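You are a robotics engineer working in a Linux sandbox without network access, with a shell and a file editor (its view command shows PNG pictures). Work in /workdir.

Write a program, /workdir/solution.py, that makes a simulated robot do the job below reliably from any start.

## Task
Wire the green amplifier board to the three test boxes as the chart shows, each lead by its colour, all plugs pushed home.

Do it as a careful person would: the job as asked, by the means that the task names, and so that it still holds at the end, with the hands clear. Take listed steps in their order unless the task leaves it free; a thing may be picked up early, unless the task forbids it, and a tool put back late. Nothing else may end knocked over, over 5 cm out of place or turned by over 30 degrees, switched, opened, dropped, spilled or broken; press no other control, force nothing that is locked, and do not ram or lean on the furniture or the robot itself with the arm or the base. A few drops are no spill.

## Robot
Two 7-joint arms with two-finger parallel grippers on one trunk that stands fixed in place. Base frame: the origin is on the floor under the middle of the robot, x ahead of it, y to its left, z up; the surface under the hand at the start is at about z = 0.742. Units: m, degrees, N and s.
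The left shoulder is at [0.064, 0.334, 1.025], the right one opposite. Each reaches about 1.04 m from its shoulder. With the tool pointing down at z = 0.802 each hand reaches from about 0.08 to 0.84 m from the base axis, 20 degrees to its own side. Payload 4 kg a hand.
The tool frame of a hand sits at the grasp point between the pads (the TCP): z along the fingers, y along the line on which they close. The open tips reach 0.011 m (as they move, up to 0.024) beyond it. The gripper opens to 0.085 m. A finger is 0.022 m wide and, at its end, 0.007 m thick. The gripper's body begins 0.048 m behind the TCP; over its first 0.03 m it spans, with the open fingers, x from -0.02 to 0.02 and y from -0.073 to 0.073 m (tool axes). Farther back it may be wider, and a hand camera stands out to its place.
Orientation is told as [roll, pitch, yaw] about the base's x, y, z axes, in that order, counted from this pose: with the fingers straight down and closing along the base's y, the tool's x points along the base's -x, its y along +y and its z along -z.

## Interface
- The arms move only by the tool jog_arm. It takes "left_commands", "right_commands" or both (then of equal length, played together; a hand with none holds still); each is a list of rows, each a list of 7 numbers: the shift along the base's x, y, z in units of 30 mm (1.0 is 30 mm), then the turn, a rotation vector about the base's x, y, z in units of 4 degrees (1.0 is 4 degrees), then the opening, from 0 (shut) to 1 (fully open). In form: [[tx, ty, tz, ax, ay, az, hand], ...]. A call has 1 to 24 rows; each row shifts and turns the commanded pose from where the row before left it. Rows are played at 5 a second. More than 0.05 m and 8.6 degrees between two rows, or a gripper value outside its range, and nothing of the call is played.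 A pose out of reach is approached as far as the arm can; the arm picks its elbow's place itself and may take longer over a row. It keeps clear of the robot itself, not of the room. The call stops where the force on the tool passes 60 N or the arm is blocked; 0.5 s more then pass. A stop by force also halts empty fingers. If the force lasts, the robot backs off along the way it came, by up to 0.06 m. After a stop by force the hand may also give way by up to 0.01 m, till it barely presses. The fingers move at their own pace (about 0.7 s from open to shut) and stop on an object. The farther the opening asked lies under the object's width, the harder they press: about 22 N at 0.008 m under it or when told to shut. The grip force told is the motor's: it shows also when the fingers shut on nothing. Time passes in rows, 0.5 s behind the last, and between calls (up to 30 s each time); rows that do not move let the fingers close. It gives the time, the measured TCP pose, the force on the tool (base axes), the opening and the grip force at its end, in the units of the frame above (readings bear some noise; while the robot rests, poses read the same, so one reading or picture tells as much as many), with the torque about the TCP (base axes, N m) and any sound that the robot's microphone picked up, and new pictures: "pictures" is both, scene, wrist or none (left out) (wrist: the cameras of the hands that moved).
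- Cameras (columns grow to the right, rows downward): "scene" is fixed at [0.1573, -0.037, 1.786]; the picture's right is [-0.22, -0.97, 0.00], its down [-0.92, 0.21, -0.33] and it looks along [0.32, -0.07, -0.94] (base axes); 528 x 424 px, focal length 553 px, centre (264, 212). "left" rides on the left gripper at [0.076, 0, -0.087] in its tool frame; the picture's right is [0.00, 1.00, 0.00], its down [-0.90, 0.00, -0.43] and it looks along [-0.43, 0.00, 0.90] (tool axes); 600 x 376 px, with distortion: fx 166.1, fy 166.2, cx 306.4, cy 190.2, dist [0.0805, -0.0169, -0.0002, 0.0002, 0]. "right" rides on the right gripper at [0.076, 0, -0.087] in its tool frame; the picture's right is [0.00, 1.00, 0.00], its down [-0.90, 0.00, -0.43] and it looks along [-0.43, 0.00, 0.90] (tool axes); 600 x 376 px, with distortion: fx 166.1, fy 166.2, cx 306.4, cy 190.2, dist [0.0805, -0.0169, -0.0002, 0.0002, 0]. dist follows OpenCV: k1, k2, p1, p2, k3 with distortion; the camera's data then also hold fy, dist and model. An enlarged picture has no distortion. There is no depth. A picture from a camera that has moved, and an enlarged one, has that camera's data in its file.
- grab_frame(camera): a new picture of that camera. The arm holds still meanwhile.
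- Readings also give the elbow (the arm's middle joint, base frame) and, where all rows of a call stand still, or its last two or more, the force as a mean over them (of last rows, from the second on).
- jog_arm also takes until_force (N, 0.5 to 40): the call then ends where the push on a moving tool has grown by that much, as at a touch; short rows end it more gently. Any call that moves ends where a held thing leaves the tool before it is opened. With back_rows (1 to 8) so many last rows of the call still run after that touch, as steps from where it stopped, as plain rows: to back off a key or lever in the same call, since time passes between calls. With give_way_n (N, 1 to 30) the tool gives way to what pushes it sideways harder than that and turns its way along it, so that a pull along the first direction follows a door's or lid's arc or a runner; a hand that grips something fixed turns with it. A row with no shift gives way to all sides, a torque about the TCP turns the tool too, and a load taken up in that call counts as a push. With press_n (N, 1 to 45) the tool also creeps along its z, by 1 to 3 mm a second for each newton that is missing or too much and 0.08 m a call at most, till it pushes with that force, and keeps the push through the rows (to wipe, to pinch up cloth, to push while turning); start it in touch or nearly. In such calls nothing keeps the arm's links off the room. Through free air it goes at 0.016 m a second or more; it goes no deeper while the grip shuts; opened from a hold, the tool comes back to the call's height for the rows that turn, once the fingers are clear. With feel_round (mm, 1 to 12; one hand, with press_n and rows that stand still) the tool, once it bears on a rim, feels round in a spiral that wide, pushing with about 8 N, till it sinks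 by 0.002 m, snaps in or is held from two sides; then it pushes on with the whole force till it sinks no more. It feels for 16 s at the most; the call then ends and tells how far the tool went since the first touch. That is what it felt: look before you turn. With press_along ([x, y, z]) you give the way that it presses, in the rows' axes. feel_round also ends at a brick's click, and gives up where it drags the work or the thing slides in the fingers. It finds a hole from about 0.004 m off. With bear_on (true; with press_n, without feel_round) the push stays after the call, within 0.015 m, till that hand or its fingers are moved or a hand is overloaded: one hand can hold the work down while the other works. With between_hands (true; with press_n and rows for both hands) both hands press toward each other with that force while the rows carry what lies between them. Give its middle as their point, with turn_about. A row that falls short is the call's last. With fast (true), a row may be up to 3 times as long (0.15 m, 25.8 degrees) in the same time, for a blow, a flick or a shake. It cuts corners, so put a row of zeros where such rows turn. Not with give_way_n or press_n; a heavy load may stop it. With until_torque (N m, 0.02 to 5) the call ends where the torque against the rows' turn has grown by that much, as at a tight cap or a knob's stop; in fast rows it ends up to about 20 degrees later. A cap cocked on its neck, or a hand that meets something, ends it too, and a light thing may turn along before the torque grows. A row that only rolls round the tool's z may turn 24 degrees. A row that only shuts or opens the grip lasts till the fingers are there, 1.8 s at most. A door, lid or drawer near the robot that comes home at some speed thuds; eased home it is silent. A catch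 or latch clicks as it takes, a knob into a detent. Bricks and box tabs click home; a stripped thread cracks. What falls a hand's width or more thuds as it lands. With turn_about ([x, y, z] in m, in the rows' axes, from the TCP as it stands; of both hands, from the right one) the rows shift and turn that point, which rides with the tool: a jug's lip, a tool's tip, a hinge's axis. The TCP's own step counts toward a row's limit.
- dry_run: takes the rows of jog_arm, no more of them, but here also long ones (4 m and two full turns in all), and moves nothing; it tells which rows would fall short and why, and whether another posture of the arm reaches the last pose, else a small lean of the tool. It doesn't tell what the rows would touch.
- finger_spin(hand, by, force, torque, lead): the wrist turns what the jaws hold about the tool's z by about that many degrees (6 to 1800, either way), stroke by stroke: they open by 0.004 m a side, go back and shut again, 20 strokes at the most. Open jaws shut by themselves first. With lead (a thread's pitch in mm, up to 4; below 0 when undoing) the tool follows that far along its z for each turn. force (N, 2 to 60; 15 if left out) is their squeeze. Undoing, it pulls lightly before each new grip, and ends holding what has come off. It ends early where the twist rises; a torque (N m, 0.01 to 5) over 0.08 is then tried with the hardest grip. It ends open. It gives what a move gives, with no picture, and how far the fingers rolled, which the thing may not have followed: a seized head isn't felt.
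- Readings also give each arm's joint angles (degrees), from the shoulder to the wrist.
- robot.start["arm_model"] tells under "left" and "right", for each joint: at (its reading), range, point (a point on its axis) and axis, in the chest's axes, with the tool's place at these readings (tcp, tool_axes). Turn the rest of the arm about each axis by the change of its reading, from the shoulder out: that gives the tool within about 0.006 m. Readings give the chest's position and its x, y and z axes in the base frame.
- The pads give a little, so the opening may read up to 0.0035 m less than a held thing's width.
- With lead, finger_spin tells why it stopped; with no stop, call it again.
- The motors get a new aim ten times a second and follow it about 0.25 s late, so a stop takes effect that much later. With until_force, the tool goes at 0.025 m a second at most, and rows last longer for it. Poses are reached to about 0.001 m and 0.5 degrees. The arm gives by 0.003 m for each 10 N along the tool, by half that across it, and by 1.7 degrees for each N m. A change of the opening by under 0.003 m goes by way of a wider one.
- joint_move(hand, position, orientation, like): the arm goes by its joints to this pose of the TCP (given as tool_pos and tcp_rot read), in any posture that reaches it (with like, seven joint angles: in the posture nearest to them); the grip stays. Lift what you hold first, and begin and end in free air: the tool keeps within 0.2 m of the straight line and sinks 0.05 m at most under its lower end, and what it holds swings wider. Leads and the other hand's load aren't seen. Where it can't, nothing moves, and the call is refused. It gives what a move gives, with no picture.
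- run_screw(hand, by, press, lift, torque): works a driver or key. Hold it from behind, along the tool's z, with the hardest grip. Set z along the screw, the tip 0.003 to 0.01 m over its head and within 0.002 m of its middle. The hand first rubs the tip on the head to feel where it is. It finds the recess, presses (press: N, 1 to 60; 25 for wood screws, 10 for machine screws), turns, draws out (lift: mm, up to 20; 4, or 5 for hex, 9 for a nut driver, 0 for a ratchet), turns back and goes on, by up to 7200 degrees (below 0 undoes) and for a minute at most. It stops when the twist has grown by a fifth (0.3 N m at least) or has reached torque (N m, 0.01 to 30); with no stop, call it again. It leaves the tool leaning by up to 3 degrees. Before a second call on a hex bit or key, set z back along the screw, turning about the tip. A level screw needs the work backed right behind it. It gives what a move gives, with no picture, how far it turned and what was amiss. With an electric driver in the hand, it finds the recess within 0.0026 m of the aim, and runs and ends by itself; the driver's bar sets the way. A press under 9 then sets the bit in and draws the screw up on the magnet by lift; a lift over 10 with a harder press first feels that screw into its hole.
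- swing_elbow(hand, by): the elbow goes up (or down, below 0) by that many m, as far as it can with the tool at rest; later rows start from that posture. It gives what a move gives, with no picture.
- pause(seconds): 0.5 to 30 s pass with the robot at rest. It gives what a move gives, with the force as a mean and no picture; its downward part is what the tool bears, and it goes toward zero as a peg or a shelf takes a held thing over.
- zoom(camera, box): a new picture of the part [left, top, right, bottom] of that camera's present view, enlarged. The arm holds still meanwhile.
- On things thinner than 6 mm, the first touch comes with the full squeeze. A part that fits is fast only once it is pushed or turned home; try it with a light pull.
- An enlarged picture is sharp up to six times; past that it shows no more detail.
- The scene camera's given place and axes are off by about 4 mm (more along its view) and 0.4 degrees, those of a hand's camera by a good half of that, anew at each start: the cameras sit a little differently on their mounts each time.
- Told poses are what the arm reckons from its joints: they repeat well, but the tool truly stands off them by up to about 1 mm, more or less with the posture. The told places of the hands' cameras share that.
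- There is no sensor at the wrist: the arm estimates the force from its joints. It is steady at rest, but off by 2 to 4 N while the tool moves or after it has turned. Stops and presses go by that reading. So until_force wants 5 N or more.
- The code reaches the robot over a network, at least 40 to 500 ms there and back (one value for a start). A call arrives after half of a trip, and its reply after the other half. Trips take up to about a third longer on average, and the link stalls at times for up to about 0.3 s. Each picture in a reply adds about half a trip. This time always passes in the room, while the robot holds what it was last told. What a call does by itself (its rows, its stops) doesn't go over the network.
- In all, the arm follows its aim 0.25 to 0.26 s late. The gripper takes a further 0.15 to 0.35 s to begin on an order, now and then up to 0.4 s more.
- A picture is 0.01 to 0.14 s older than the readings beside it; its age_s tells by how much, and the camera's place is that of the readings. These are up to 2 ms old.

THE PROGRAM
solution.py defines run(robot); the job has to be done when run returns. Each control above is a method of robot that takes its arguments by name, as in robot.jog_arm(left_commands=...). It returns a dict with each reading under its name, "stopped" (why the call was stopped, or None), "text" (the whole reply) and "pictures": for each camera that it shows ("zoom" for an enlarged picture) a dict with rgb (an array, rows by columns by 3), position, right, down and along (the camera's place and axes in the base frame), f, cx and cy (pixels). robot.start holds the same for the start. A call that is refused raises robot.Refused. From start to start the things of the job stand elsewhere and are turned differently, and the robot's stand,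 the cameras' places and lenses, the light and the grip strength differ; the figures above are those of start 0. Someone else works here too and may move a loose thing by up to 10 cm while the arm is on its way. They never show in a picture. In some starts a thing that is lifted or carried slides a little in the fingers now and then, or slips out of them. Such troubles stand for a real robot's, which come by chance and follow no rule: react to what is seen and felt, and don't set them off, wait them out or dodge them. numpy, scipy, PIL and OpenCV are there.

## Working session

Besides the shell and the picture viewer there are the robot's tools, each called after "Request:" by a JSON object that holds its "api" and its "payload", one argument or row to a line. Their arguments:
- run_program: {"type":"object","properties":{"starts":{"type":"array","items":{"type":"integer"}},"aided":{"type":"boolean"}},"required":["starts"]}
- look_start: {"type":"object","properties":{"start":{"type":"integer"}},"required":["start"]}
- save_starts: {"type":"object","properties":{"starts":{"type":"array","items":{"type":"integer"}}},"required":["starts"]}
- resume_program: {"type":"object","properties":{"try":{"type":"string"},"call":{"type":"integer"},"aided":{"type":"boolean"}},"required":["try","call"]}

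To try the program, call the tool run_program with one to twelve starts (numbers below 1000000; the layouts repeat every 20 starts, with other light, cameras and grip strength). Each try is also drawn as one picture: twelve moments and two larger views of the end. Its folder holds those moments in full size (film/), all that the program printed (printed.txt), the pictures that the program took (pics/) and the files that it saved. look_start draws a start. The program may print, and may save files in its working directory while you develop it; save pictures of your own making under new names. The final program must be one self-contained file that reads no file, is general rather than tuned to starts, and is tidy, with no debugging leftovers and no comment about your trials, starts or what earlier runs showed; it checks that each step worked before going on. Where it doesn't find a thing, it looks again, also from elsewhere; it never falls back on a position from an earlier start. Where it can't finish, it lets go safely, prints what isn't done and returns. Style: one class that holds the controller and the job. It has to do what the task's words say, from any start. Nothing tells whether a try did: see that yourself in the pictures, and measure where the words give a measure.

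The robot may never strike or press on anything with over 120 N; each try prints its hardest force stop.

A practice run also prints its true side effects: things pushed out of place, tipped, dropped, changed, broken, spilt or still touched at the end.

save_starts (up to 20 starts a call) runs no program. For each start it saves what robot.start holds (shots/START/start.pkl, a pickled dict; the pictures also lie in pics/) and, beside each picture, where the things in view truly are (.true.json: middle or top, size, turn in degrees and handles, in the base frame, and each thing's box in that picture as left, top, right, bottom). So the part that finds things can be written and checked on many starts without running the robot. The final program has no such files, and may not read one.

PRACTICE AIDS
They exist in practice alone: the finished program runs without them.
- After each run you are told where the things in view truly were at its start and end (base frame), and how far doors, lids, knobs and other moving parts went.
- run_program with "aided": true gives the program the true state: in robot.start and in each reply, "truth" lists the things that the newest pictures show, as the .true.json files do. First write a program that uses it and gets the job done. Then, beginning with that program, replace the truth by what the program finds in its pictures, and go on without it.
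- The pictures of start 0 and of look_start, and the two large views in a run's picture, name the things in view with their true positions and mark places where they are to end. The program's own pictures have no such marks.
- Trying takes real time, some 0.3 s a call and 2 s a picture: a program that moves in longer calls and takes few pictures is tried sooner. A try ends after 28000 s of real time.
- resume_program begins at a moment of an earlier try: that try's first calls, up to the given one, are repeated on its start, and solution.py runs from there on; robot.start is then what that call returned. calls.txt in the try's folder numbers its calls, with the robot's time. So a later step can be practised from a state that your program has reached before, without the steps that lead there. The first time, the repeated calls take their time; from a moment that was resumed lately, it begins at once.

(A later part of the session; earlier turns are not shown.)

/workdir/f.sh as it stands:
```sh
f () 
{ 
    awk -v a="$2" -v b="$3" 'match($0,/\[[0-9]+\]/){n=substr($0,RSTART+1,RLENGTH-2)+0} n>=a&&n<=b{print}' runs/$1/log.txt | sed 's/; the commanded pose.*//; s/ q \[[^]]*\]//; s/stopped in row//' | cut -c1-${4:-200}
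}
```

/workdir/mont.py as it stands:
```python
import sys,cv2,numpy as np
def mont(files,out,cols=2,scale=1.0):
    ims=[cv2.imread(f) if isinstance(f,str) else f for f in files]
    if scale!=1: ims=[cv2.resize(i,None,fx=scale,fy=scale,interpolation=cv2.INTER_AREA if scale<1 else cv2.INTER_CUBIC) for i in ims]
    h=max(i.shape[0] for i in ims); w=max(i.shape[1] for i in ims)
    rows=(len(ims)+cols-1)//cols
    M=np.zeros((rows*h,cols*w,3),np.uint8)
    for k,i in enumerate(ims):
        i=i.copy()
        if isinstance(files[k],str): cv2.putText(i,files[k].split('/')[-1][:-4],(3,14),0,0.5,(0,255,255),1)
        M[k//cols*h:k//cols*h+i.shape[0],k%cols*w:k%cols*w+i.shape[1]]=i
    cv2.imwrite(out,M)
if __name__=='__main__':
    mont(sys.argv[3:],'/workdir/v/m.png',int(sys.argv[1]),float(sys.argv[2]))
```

```bash
cd /workdir && r=runs/028_start77; python3 mont.py 3 0.8 $r/p026*.png $r/p027*.png $r/p028*.png $r/p029*.png $r/p030*.png $r/p031*.png $r/film/04_204s.png $r/film/05_297s.png
```

```text
(no output)
```

View /workdir/v/m.png

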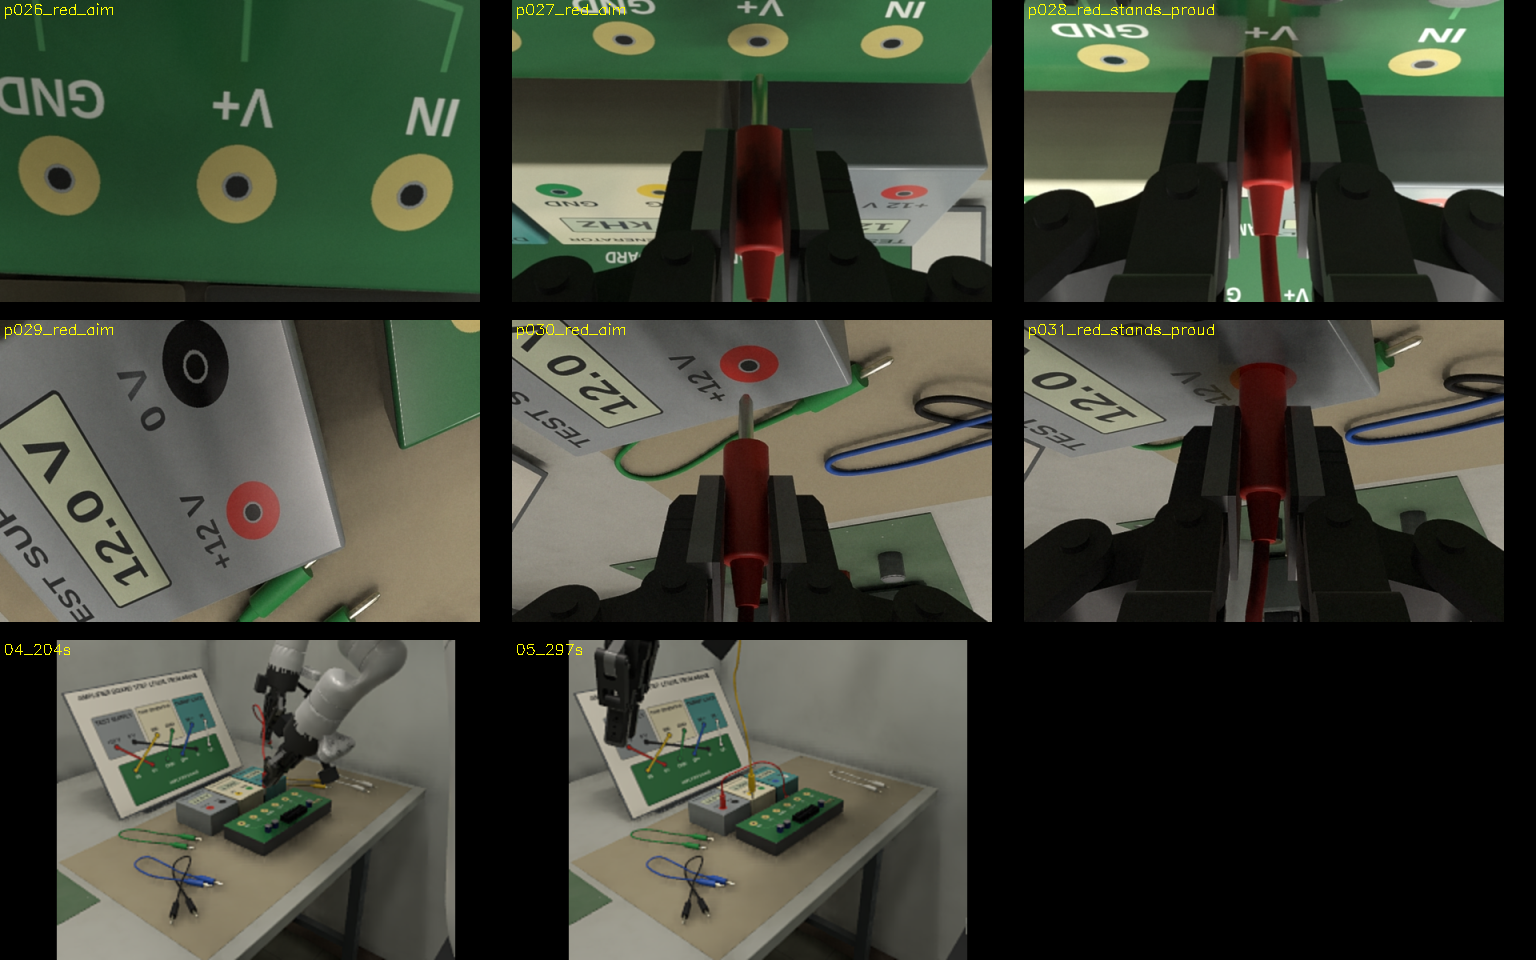

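```bash
cd /workdir && . ./f.sh; f 028_start67 505 600 170 | grep -v "swing_elbow" | awk 'NR<=120'
```

```text
  [505] t1149.4 jog_arm l [0.4594, 0.0705, 1.0222] [0.5, -60.0, -0.8] F [1.1, -0.4, 0.7] gap 0.012 
  [505] t1149.4 jog_arm r [0.6007, -0.0404, 0.9522] [0.2, -24.8, 76.7] F [-0.1, -0.2, 0.2] gap 0.012 
<< take_hanging True cpu 6.2
NOTE [505] STEP black take True {'left': 'across', 'right': 'upright'}
>> let_hang [left] [505]
  [506] t1155.0 jog_arm l [0.4737, 0.1069, 1.0641] [-0.4, -59.7, 4.4] F [-0.7, 0.1, 0.2] gap 0.012 
  [506] t1155.0 jog_arm r [0.5538, -0.0287, 1.0635] [0.5, -20.0, 74.0] F [1.4, 0.0, -1.3] gap 0.012 
  [508] t1162.0 jog_arm l [0.4865, 0.1415, 1.1051] [0.3, -60.3, 8.1] F [0.2, 0.1, -0.6] gap 0.012 
  [508] t1162.0 jog_arm r [0.5072, -0.0178, 1.1743] [-0.2, -15.1, 70.6] F [-1.5, 1.2, 0.0] gap 0.012 
  [509] t1163.3 jog_arm l [0.4864, 0.1415, 1.1051] [0.4, -60.3, 8.1] F [1.7, 0.1, -1.1] gap 0.0504 
  [510] t1164.5 jog_arm l [0.4868, 0.2116, 1.1253] [0.4, -60.3, 8.0] F [1.9, 1.1, -1.8] gap 0.0504 
<< let_hang True cpu 0.0
NOTE [510] STEP black let go True {'left': None, 'right': 'upright'}
>> take_hanging [left black 0] [510]
  [511] t1165.2 jog_arm r [0.5069, -0.0181, 1.1755] [0.3, -15.0, 71.0] F [-0.7, 0.8, 0.2] gap 0.012 
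  [512] t1166.6 jog_arm l [0.487, 0.2114, 1.1252] [0.4, -60.3, 8.1] F [1.0, 0.1, -0.8] gap 0.0052 
  [513] t1168.9 jog_arm l [0.4449, 0.0924, 1.0102] [0.0, -35.1, -1.1] F [0.9, -0.1, -1.6] gap 0.0052 
  [514] pic p106_bla_find_hanging left
  [515] t1171.7 jog_arm l [0.4411, -0.028, 1.0107] [0.0, -35.1, -1.4] F [1.7, 0.1, -2.1] gap 0.0052 
  [516] pic p107_bla_find_hanging left
NOTE [516] hanging Plug(0.41,[0.5223 0.0314 0.9093],[-0.013 -0.378  0.926]) [ 0.0023  0.0114 -0.0127]
<< find_hanging Plug(0.41,[0.5223 0.0314 0.9093],[-0.013 -0.378  0.926]) cpu 4.1
NOTE [516] take [0 35.0000] 0.1279
  [517] t1177.4 jog_arm l [0.4669, 0.0264, 0.9274] [14.1, -34.4, -8.7] F [2.1, 0.3, -1.6] gap 0.0516 
  [518] t1179.0 jog_arm l [0.5155, 0.0251, 0.9271] [14.0, -34.9, -8.7] F [1.5, 0.1, -1.0] gap 0.0516 
  [519] t1180.5 jog_arm l [0.5153, 0.0252, 0.9276] [14.1, -34.9, -8.7] F [1.0, -1.7, -1.6] gap 0.0112 
  [520] pic p108_bla_take_hanging left
NOTE [520] grip left 0.5657 [0.0121 0.0001 0.0011] [-0.5738  0.018  -0.8188] 35.0188 -0.0031 was 0.5657 0.3446
  [521] t1185.2 jog_arm l [0.4882, 0.0479, 0.9399] [6.5, -30.1, -4.0] F [0.4, 1.0, -0.4] gap 0.0112 
  [521] t1185.2 jog_arm r [0.5487, 0.0116, 1.1714] [-0.2, -24.9, 68.4] F [1.2, 1.5, -1.7] gap 0.012 
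  [522] t1187.5 jog_arm l [0.4594, 0.0705, 0.952] [-0.1, -24.9, -0.7] F [0.3, -0.8, -1.1] gap 0.0112 
  [522] t1187.5 jog_arm r [0.5771, 0.0085, 1.1359] [-0.1, -24.9, 68.4] F [-0.5, -0.9, 1.1] gap 0.012 
  [523] t1193.2 jog_arm l [0.4606, 0.0698, 0.9516] [0.0, -25.0, -0.7] F [-0.4, 0.4, -1.1] gap 0.0112 
  [523] t1193.2 jog_arm r [0.6004, -0.0405, 1.0227] [0.0, -15.2, 61.9] F [-2.7, 1.0, 0.7] gap 0.012 
<< take_hanging True cpu 6.7
NOTE [523] STEP black take True {'left': 'askew', 'right': 'upright'}
>> let_hang [left] [523]
  [524] t1197.3 jog_arm l [0.4732, 0.1053, 1.0286] [0.0, -20.1, 4.1] F [-0.9, 0.5, -0.1] gap 0.0112 
  [524] t1197.3 jog_arm r [0.5529, -0.0285, 1.0992] [0.3, -14.7, 66.1] F [3.8, -2.6, -1.9] gap 0.012 
  [525] t1201.5 jog_arm l [0.4868, 0.1416, 1.1053] [0.1, -15.2, 8.7] F [1.0, -1.3, -0.2] gap 0.0112 
  [525] t1201.5 jog_arm r [0.5064, -0.0185, 1.1752] [0.0, -15.0, 71.1] F [0.5, 1.4, 1.0] gap 0.012 
  [526] t1202.9 jog_arm l [0.4859, 0.142, 1.1054] [0.1, -15.2, 8.7] F [0.7, -0.6, 0.3] gap 0.0496 
  [527] t1204.0 jog_arm l [0.4862, 0.2121, 1.1247] [0.0, -15.2, 8.7] F [0.4, -2.2, -0.2] gap 0.0496 
<< let_hang True cpu 0.0
NOTE [527] STEP black let go True {'left': None, 'right': 'upright'}
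>> take_hanging [left black 0] [527]
  [528] t1204.8 jog_arm r [0.507, -0.0186, 1.1759] [0.0, -15.0, 71.0] F [-1.1, 1.8, 1.6] gap 0.012 
  [529] t1206.2 jog_arm l [0.4865, 0.2115, 1.1253] [0.1, -15.2, 8.7] F [0.0, -1.3, 0.6] gap 0.0116 
  [530] t1207.8 jog_arm l [0.4446, 0.0925, 1.0109] [0.0, -35.2, -1.8] F [0.2, -0.6, 1.9] gap 0.0116 
  [531] pic p109_bla_find_hanging left
  [532] t1210.5 jog_arm l [0.4424, -0.028, 1.0101] [-0.2, -34.8, -1.2] F [1.0, 0.3, -0.1] gap 0.0116 
  [533] pic p110_bla_find_hanging left
NOTE [533] hanging Plug(0.08,[0.5341 0.0831 0.9629],[ 0.974 -0.115  0.197]) [0.0141 0.0631 0.0409]
  [534] t1214.8 jog_arm l [0.4455, 0.1124, 0.9813] [0.2, -35.0, -1.6] F [0.8, 0.7, 0.6] gap 0.0116 
  [535] pic p111_bla_find_hanging left
NOTE [535] hanging Plug(0.13,[0.5904 0.0113 0.9667],[-0.922 -0.137  0.362]) [ 0.0704 -0.0087  0.0447]
  [536] t1219.9 jog_arm l [0.4419, -0.047, 0.9808] [0.1, -35.0, -1.7] F [0.7, -0.4, 1.5] gap 0.0116 
  [537] pic p112_bla_find_hanging left
NOTE [537] hanging Plug(0.13,[0.6221 0.0612 0.9596],[0.172 0.819 0.548]) [0.1021 0.0412 0.0376]
  [538] t1225.7 jog_arm l [0.4342, 0.0707, 1.051] [-0.1, -35.0, -1.5] F [1.0, -0.2, 0.8] gap 0.0116 
  [539] pic p113_bla_find_hanging left
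NOTE [539] hanging Plug(0.23,[0.592 0.043 0.976],[ 0.057 -0.079  0.995]) [0.072 0.023 0.054]
  [540] t1231.0 jog_arm l [0.4314, -0.0167, 1.0512] [-0.2, -35.0, -1.5] F [0.8, -1.2, 0.9] gap 0.0116 
  [541] pic p114_bla_find_hanging left
NOTE [541] hanging Plug(0.23,[0.6435 0.0218 0.9682],[-0.08   0.046  0.996]) [0.1235 0.0018 0.0462]
  [542] t1236.8 jog_arm l [0.4457, 0.0904, 1.01] [-0.1, -35.0, -1.5] F [1.0, 0.0, 0.6] gap 0.0116 
  [543] pic p115_bla_find_hanging left
NOTE [543] hanging Plug(0.13,[0.5359 0.0119 1.0039],[ 0.948  0.291 -0.126]) [ 0.0159 -0.0081  0.0819]
<< find_hanging None cpu 20.2
<< take_hanging False cpu 20.2
NOTE [543] STEP black take False {'left': None, 'right': 'upright'}
  [544] t1242.4 jog_arm l [0.4566, 0.3269, 1.083] [-0.9, -18.6, 32.2] F [0.4, 1.3, 1.2] gap 0.012 STOP  9 (right hand): the held thing left the tool
  [545] t1245.6 jog_arm r [0.4387, -0.4139, 1.1703] [0.0, -15.1, 21.4] F [-2.8, 6.8, 0.1] gap 0.0 
   HEARD thud
>> pick [black] [545]
  [546] t1248.8 jog_arm l [0.4982, 0.0317, 1.0119] [-0.2, -10.1, -1.8] F [0.9, -0.5, -0.3] gap 0.012 
  [547] pic p116_bla_look_over left
  [548] pic p117_bla_look_over left
  [549] pic p118_bla_look_over left
  [550] pic p119_bla_look_over left
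  [551] t1252.8 jog_arm l [0.4598, 0.3789, 1.1003] [0.1, -14.6, 39.4] F [-0.5, 0.0, 0.0] gap 0.012 
  [552] t1254.3 jog_arm r [0.4906, -0.3695, 1.012] [0.0, -10.0, 28.2] F [-3.7, 6.0, -0.3] gap 0.0 
  [553] pic p120_bla_look_over right
  [554] pic p121_bla_look_over right
<< spot_lead Plug(0.39,[0.5309 0.0357 0.748 ],[0.995 0.101 0.   ]) cpu 18.9
  [555] t1275.6 jog_arm r [0.4405, -0.4121, 1.1691] [-0.2, -15.1, 21.2] F [-2.8, 6.3, -0.1] gap 0.0 
  [556] t1279.3 jog_arm l [0.5302, 0.0372, 0.9094] [-0.2, -0.3, 0.4] F [1.4, -1.1, -0.1] gap 0.0188 
   HEARD thud
  [557] pic p122_bla_pick left
<< pick False cpu 23.4
NOTE [557] STEP black pick False {'left': None, 'right': None}
  [558] t1285.4 jog_arm l [0.5299, 0.0367, 0.9305] [-0.1, -0.2, 0.4] F [2.0, -0.2, -0.1] gap 0.0188 
  [559] t1288.4 jog_arm l [0.4607, 0.3807, 1.0998] [0.1, -14.9, 39.3] F [-0.7, 1.3, 1.4] gap 0.0188 
>> pick [black] [559]
  [560] t1291.9 jog_arm l [0.4969, 0.0308, 1.0123] [0.2, -9.9, -1.8] F [2.1, -0.3, 1.0] gap 0.0188 
  [561] pic p123_bla_look_over left
  [562] pic p124_bla_look_over left
  [563] pic p125_bla_look_over left
  [564] pic p126_bla_look_over left
  [565] t1295.9 jog_arm l [0.4601, 0.378, 1.099] [-0.1, -15.3, 39.5] F [0.7, -0.2, 1.9] gap 0.0188 
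  [566] t1298.2 jog_arm r [0.4904, -0.369, 1.0128] [0.1, -9.9, 28.4] F [-2.8, 5.8, -0.4] gap 0.0 
  [567] pic p127_bla_look_over right
  [568] pic p128_bla_look_over right
  [569] t1330.2 jog_arm r [0.4392, -0.4138, 1.1704] [0.0, -14.9, 21.4] F [-0.9, 6.4, -0.7] gap 0.0 
  [570] t1333.4 jog_arm l [0.4579, 0.0932, 1.0126] [0.0, -10.0, 1.7] F [0.9, -1.1, -0.6] gap 0.0188 
  [571] pic p129_bla_look_over left
  [572] pic p130_bla_look_over left
  [573] pic p131_bla_look_over left
  [574] pic p132_bla_look_over left
  [575] t1336.9 jog_arm l [0.4601, 0.379, 1.1001] [0.1, -14.8, 39.1] F [0.6, -0.1, 1.1] gap 0.0188 
  [576] t1338.6 jog_arm r [0.4495, -0.4282, 1.0121] [0.1, -10.1, 19.7] F [-2.3, 7.6, 0.8] gap 0.0 
  [577] pic p133_bla_look_over right
  [578] pic p134_bla_look_over right
  [579] t1370.4 jog_arm r [0.4408, -0.4126, 1.171] [-0.1, -14.6, 21.1] F [-2.0, 6.6, 0.1] gap 0.0 
  [580] t1378.6 joint_move l [0.5802, 0.0693, 0.9915] [0.3, -65.2, -24.1] F [0.5, 0.3, 0.7] gap 0.0188 
  [581] t1388.7 joint_move l [0.5807, 0.0695, 0.992] [0.5, 64.9, 171.2] F [-2.5, -0.4, 0.4] gap 0.0188 
  [582] t1403.8 joint_move l [0.4608, 0.3794, 1.0994] [0.1, -15.1, 39.6] F [0.7, -1.0, -0.1] gap 0.0188 
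  [583] t1407.7 jog_arm r [0.5795, 0.0699, 0.9911] [-0.6, -65.1, 71.8] F [1.2, 2.4, -0.7] gap 0.0 
  [584] t1417.1 joint_move r [0.5799, 0.0699, 0.992] [-0.2, 64.8, -94.0] F [-5.4, 3.0, -2.4] gap 0.0 
  [585] t1431.1 joint_move r [0.44, -0.4135, 1.17] [-0.1, -15.0, 21.3] F [-1.9, 8.0, -0.1] gap 0.0 
```

View /workdir/runs/028_start67/film.png

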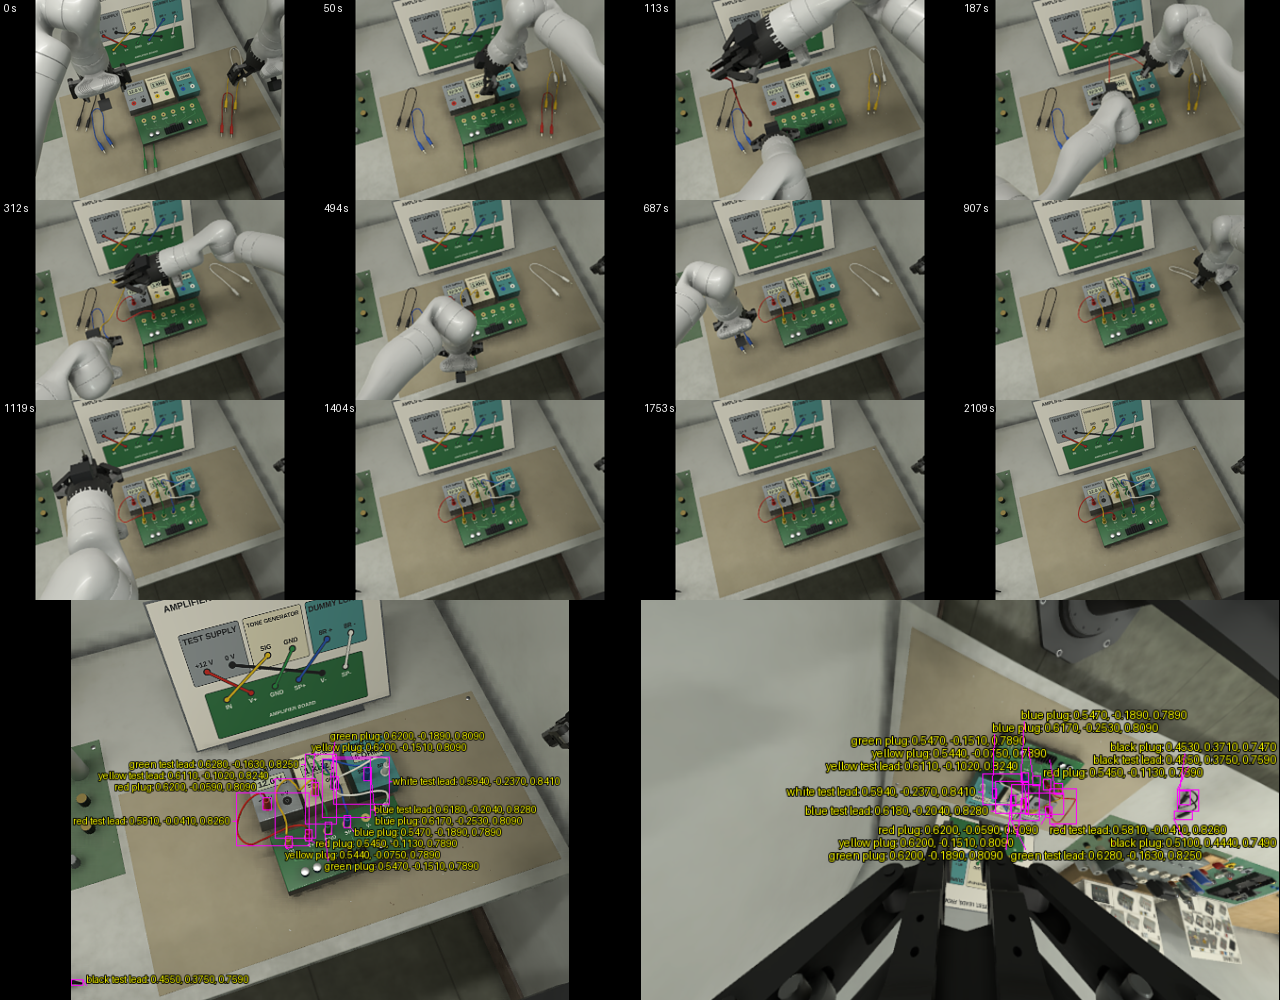

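```bash
cd /workdir && r=runs/028_start67; python3 mont.py 3 0.8 $r/p107*.png $r/p108*.png $r/p109*.png $r/p110*.png $r/p111*.png $r/p122*.png; . ./f.sh; f 028_start78 528 590 170 | grep -v swing_elbow
```

```text
  [528] t1141.8 jog_arm l [0.6452, -0.1246, 0.8362] [-0.4, -36.5, -4.8] F [-2.0, 0.3, 0.0] gap 0.0115 
  [528] t1141.8 jog_arm r [0.7254, -0.195, 0.9869] [0.2, -15.0, 45.0] F [1.3, -0.5, 1.7] gap 0.012 
  [529] t1142.7 jog_arm l [0.627, -0.1245, 0.8399] [0.2, -36.3, -5.7] F [0.2, -1.6, -0.6] gap 0.0115 
  [529] t1142.7 jog_arm r [0.725, -0.1938, 0.9866] [0.0, -15.4, 44.6] F [0.7, -1.1, 1.8] gap 0.012 
  [530] pic p108_bla_aim left
NOTE [530] ring [ 0.856  -0.8677  0.    ] 0.9276
NOTE [530] grip left 0.4328 [0.0053 0.0009 0.0213] [-0.5933  0.0032 -0.805 ] 36.3885 0.0095 was 0.4737 0.4328
  [531] t1145.1 jog_arm l [0.6262, -0.1249, 0.8351] [0.2, -36.3, -5.8] F [-0.5, 0.5, 0.4] gap 0.0115 
  [531] t1145.1 jog_arm r [0.7251, -0.194, 0.9885] [-0.3, -14.7, 45.1] F [-0.2, -0.9, 0.2] gap 0.012 
  [532] t1147.0 jog_arm l [0.6259, -0.1252, 0.8248] [0.3, -36.4, -5.8] F [-0.9, -0.9, 1.9] gap 0.0115 
NOTE [532] depth 0.0057
  [533] t1149.6 jog_arm l [0.6261, -0.125, 0.813] [0.1, -36.9, -5.8] F [-7.8, 5.3, 20.5] gap 0.0115 
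   HEARD snap
NOTE [533] pressed 21 0.0174 True
  [534] t1150.3 jog_arm l [0.6263, -0.1249, 0.813] [-0.2, -36.6, -5.5] F [-4.6, 0.4, 12.4] gap 0.0115 
  [535] t1151.0 jog_arm l [0.6264, -0.1249, 0.8131] [-0.2, -36.6, -5.6] F [-0.7, -0.8, 5.8] gap 0.0115 
  [536] pic p109_bla_stands_proud left
NOTE [536] stands 0.4913 [-0.     -0.0001 -0.0003]
  [537] t1153.7 jog_arm l [0.6264, -0.1248, 0.8128] [-0.2, -36.5, -5.6] F [0.2, -2.8, 0.6] gap 0.0244 
  [538] t1155.1 jog_arm l [0.5966, -0.1216, 0.8495] [0.2, -36.4, -6.0] F [-1.3, -0.5, -0.1] gap 0.0244 
  [539] t1156.2 jog_arm l [0.5966, -0.1216, 0.9309] [0.2, -36.3, -5.9] F [0.0, -2.5, -1.1] gap 0.0244 
  [540] t1160.1 jog_arm l [0.4607, 0.3812, 1.1011] [-0.2, -15.0, 39.3] F [-1.7, -1.8, -1.2] gap 0.0244 
<< plug_in True cpu 2.7
NOTE [540] STEP black first True {'left': None, 'right': 'upright'}
>> plug_in [right black [box 1] 0] [540]
NOTE [540] roll 0
  [541] t1161.7 jog_arm r [0.7253, -0.1117, 0.985] [0.6, -25.1, 51.2] F [-0.6, 0.5, 1.0] gap 0.012 
  [542] t1163.3 jog_arm r [0.7264, -0.0288, 0.9824] [0.3, -35.8, 58.0] F [-2.3, -1.9, -0.3] gap 0.012 
  [543] t1164.6 jog_arm r [0.745, 0.0328, 0.9292] [0.4, -35.2, 61.7] F [-4.7, -9.1, -2.9] gap 0.012 
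  [544] pic p110_bla_aim right
NOTE [544] ring [-0.0833  0.0259  0.    ] 0.8185
  [545] t1166.0 jog_arm r [0.7259, 0.0078, 0.9113] [0.5, -36.5, 59.8] F [-1.0, 0.2, 0.2] gap 0.012 
  [546] t1167.6 jog_arm r [0.7261, 0.0018, 0.8572] [0.5, -35.9, 59.9] F [0.6, -0.8, 1.1] gap 0.012 
  [547] pic p111_bla_aim right
NOTE [547] ring [-0.2748 -0.7015  0.    ] 0.7827
NOTE [547] grip right 0.2806 [0.0059 0.0001 0.0185] [-0.5841 -0.0033 -0.8117] 35.7397 0.0076 was 0.2830 0.2806
  [548] t1170.3 jog_arm r [0.7271, 0.0022, 0.8518] [-0.2, -35.6, 60.3] F [0.4, -1.2, 0.5] gap 0.012 
  [549] t1172.2 jog_arm r [0.7256, 0.0016, 0.8415] [0.0, -35.3, 60.2] F [-2.7, -1.2, 4.2] gap 0.012 
NOTE [549] depth 0.0053
  [550] t1174.8 jog_arm r [0.7262, 0.0018, 0.8324] [-0.2, -35.8, 60.3] F [-9.0, -5.3, 20.8] gap 0.012 
NOTE [550] pressed 21 0.0144 False
  [551] t1175.5 jog_arm r [0.726, 0.0017, 0.8326] [-0.3, -35.9, 60.4] F [-5.1, -2.4, 12.2] gap 0.012 
  [552] t1176.3 jog_arm r [0.726, 0.0018, 0.8326] [-0.3, -35.8, 60.4] F [-2.4, -1.1, 6.7] gap 0.012 
  [553] t1177.0 jog_arm r [0.726, 0.0018, 0.8326] [-0.3, -35.8, 60.4] F [-1.5, -0.6, 3.2] gap 0.012 
  [554] pic p112_bla_stands_proud right
NOTE [554] stands 0.2033 [ 0.0003 -0.0002  0.0033]
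  [555] t1179.9 jog_arm r [0.7258, 0.0027, 0.8656] [-0.2, -35.8, 60.3] F [0.2, 0.8, -0.8] gap 0.012 
<< plug_in False cpu 2.6
NOTE [555] STEP black second False {'left': None, 'right': 'upright'}
>> plug_in [right black [box 1] 1] [555]
NOTE [555] roll -10
  [556] t1181.2 jog_arm r [0.7505, 0.0327, 0.9331] [-0.2, -35.6, 51.3] F [-0.7, 0.0, 0.1] gap 0.012 
  [557] pic p113_bla_aim right
NOTE [557] ring [-0.3143 -1.5073 -0.    ] 0.4370
  [558] t1182.5 jog_arm r [0.7253, 0.0016, 0.9082] [-0.2, -35.7, 50.1] F [1.0, 0.8, 0.5] gap 0.012 
  [559] t1184.1 jog_arm r [0.7252, 0.0011, 0.8566] [-0.1, -35.6, 50.1] F [-0.1, 0.8, 0.5] gap 0.012 
  [560] pic p114_bla_aim right
NOTE [560] ring [-0.16    0.5129  0.    ] 0.8353
NOTE [560] grip right 0.3227 [ 0.0056 -0.0004  0.0179] [-0.5907 -0.0085 -0.8069] 36.2071 0.0069 was 0.3542 0.3227
  [561] t1186.4 jog_arm r [0.7342, 0.0023, 0.8528] [-0.1, -35.6, 50.1] F [-0.8, 0.6, 0.0] gap 0.012 
  [562] t1189.2 jog_arm r [0.7346, 0.0023, 0.8476] [-0.1, -35.6, 50.1] F [0.3, -1.0, 1.5] gap 0.012 STOP  9 (right hand): the force on the tool changed by as much as was 
  [563] t1189.9 jog_arm r [0.7341, 0.0019, 0.8614] [-0.1, -35.5, 50.1] F [1.0, -0.5, 0.6] gap 0.012 
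  [564] t1193.2 jog_arm r [0.7413, 0.0241, 0.8669] [-0.1, -35.5, 50.1] F [-0.2, 0.1, 0.8] gap 0.012 
  [565] t1196.3 jog_arm r [0.7085, -0.0205, 0.8669] [-0.2, -35.6, 50.1] F [1.4, 1.1, -0.1] gap 0.012 
  [566] t1199.5 jog_arm r [0.7026, 0.0183, 0.8664] [-0.3, -35.7, 50.4] F [2.9, -1.4, 0.5] gap 0.012 
  [567] t1202.8 jog_arm r [0.7474, -0.0146, 0.8652] [-0.2, -35.7, 50.3] F [-0.1, 0.1, 1.4] gap 0.012 
  [568] t1203.9 jog_arm r [0.7252, 0.0024, 0.8674] [-0.3, -35.7, 50.3] F [-0.2, -0.6, 0.0] gap 0.012 
  [569] t1204.7 jog_arm r [0.7253, 0.0021, 0.858] [-0.3, -35.7, 50.3] F [0.1, 0.3, 0.8] gap 0.012 
  [570] pic p115_bla_grip_is_fit right
NOTE [570] grip right 0.3672 [ 0.006  -0.0002  0.0183] [-0.5941 -0.0085 -0.8044] 36.4492 0.0074 was 0.3954 0.3672
  [571] t1207.4 jog_arm r [0.7244, 0.0013, 0.8532] [-0.6, -36.1, 50.5] F [0.8, -1.2, -0.7] gap 0.012 
  [572] t1209.3 jog_arm r [0.7248, 0.0022, 0.8423] [-0.6, -36.2, 50.5] F [-0.2, 1.7, 2.2] gap 0.012 
NOTE [572] depth 0.0055
  [573] t1211.9 jog_arm r [0.7242, 0.002, 0.832] [-1.1, -36.8, 50.9] F [-6.1, -2.3, 19.6] gap 0.012 
   HEARD snap
NOTE [573] pressed 21 0.0157 True
  [574] t1212.6 jog_arm r [0.7242, 0.0021, 0.8322] [-1.0, -36.7, 50.9] F [-3.1, 0.1, 11.9] gap 0.012 
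  [575] t1213.4 jog_arm r [0.7243, 0.0021, 0.8322] [-0.9, -36.6, 50.9] F [-0.7, 0.9, 5.9] gap 0.012 
  [576] pic p116_bla_stands_proud right
NOTE [576] stands 0.2723 [-0.0004  0.0003 -0.0014]
  [577] t1215.9 jog_arm r [0.7247, 0.0013, 0.8325] [-0.9, -36.7, 50.8] F [-0.3, -1.0, 2.6] gap 0.0239 
  [578] t1217.4 jog_arm r [0.7045, -0.0211, 0.8682] [-0.6, -36.4, 50.4] F [0.7, 1.4, 0.7] gap 0.0244 
  [579] t1218.3 jog_arm r [0.7044, -0.0214, 0.9316] [-0.6, -36.3, 50.4] F [-0.7, 0.3, 1.3] gap 0.0244 
  [580] t1222.5 jog_arm r [0.4406, -0.3099, 1.1696] [0.0, -15.2, 36.8] F [0.4, 1.9, 1.1] gap 0.0244 
<< plug_in True cpu 4.3
NOTE [580] STEP black second True {'left': None, 'right': None}
```

View /workdir/v/m.png

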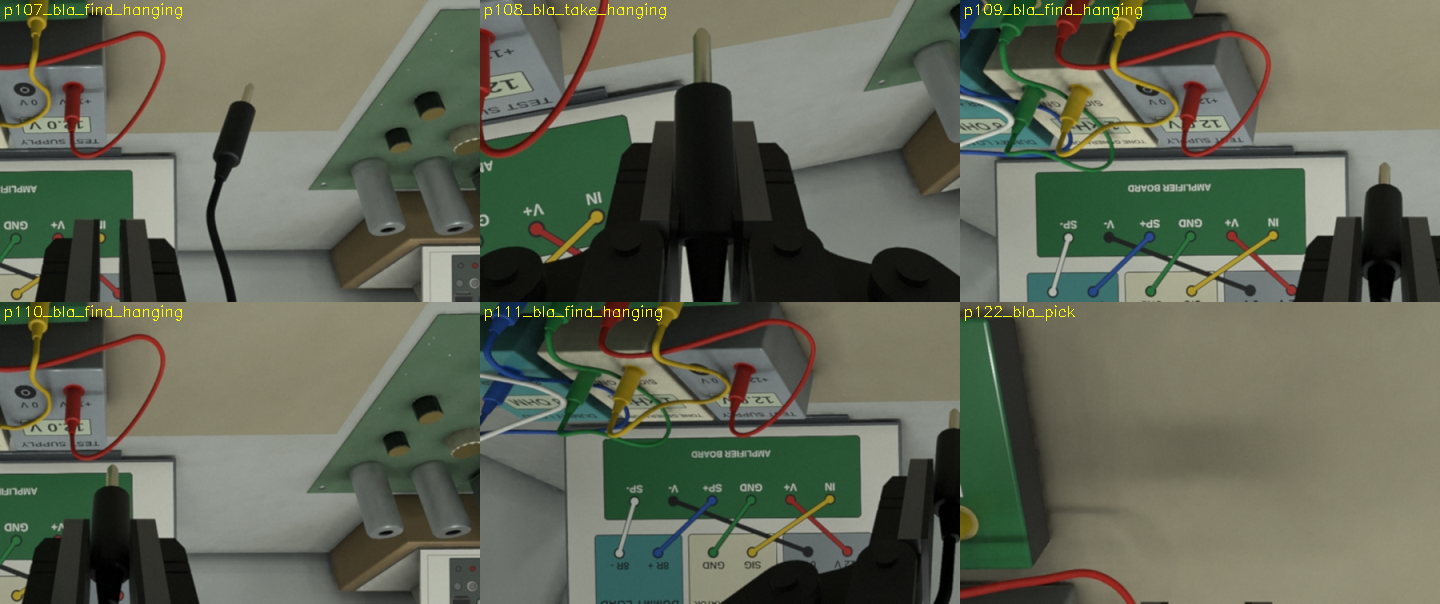

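```bash
cd /workdir && r=runs/028_start78; python3 mont.py 3 1.0 $r/p110*.png $r/p111*.png $r/p112*.png $r/p114*.png $r/p115*.png $r/p116*.png; for r in runs/02[78]_*; do grep -H "NOTE.* pressed" $r/log.txt | awk '{print $1,$2,$4,$5,$6}' | sed 's/runs.//; s/.log.txt:NOTE//' ; done | awk '$5=="True" && $4<0.0163' | tr '\n' ';'
```

```text
027_start54 [94] 21 0.0156 True;027_start54 [525] 21 0.0160 True;027_start55 [554] 21 0.0156 True;027_start56 [298] 21 0.0158 True;027_start60 [540] 21 0.0160 True;028_start78 [573] 21 0.0157 True;
```

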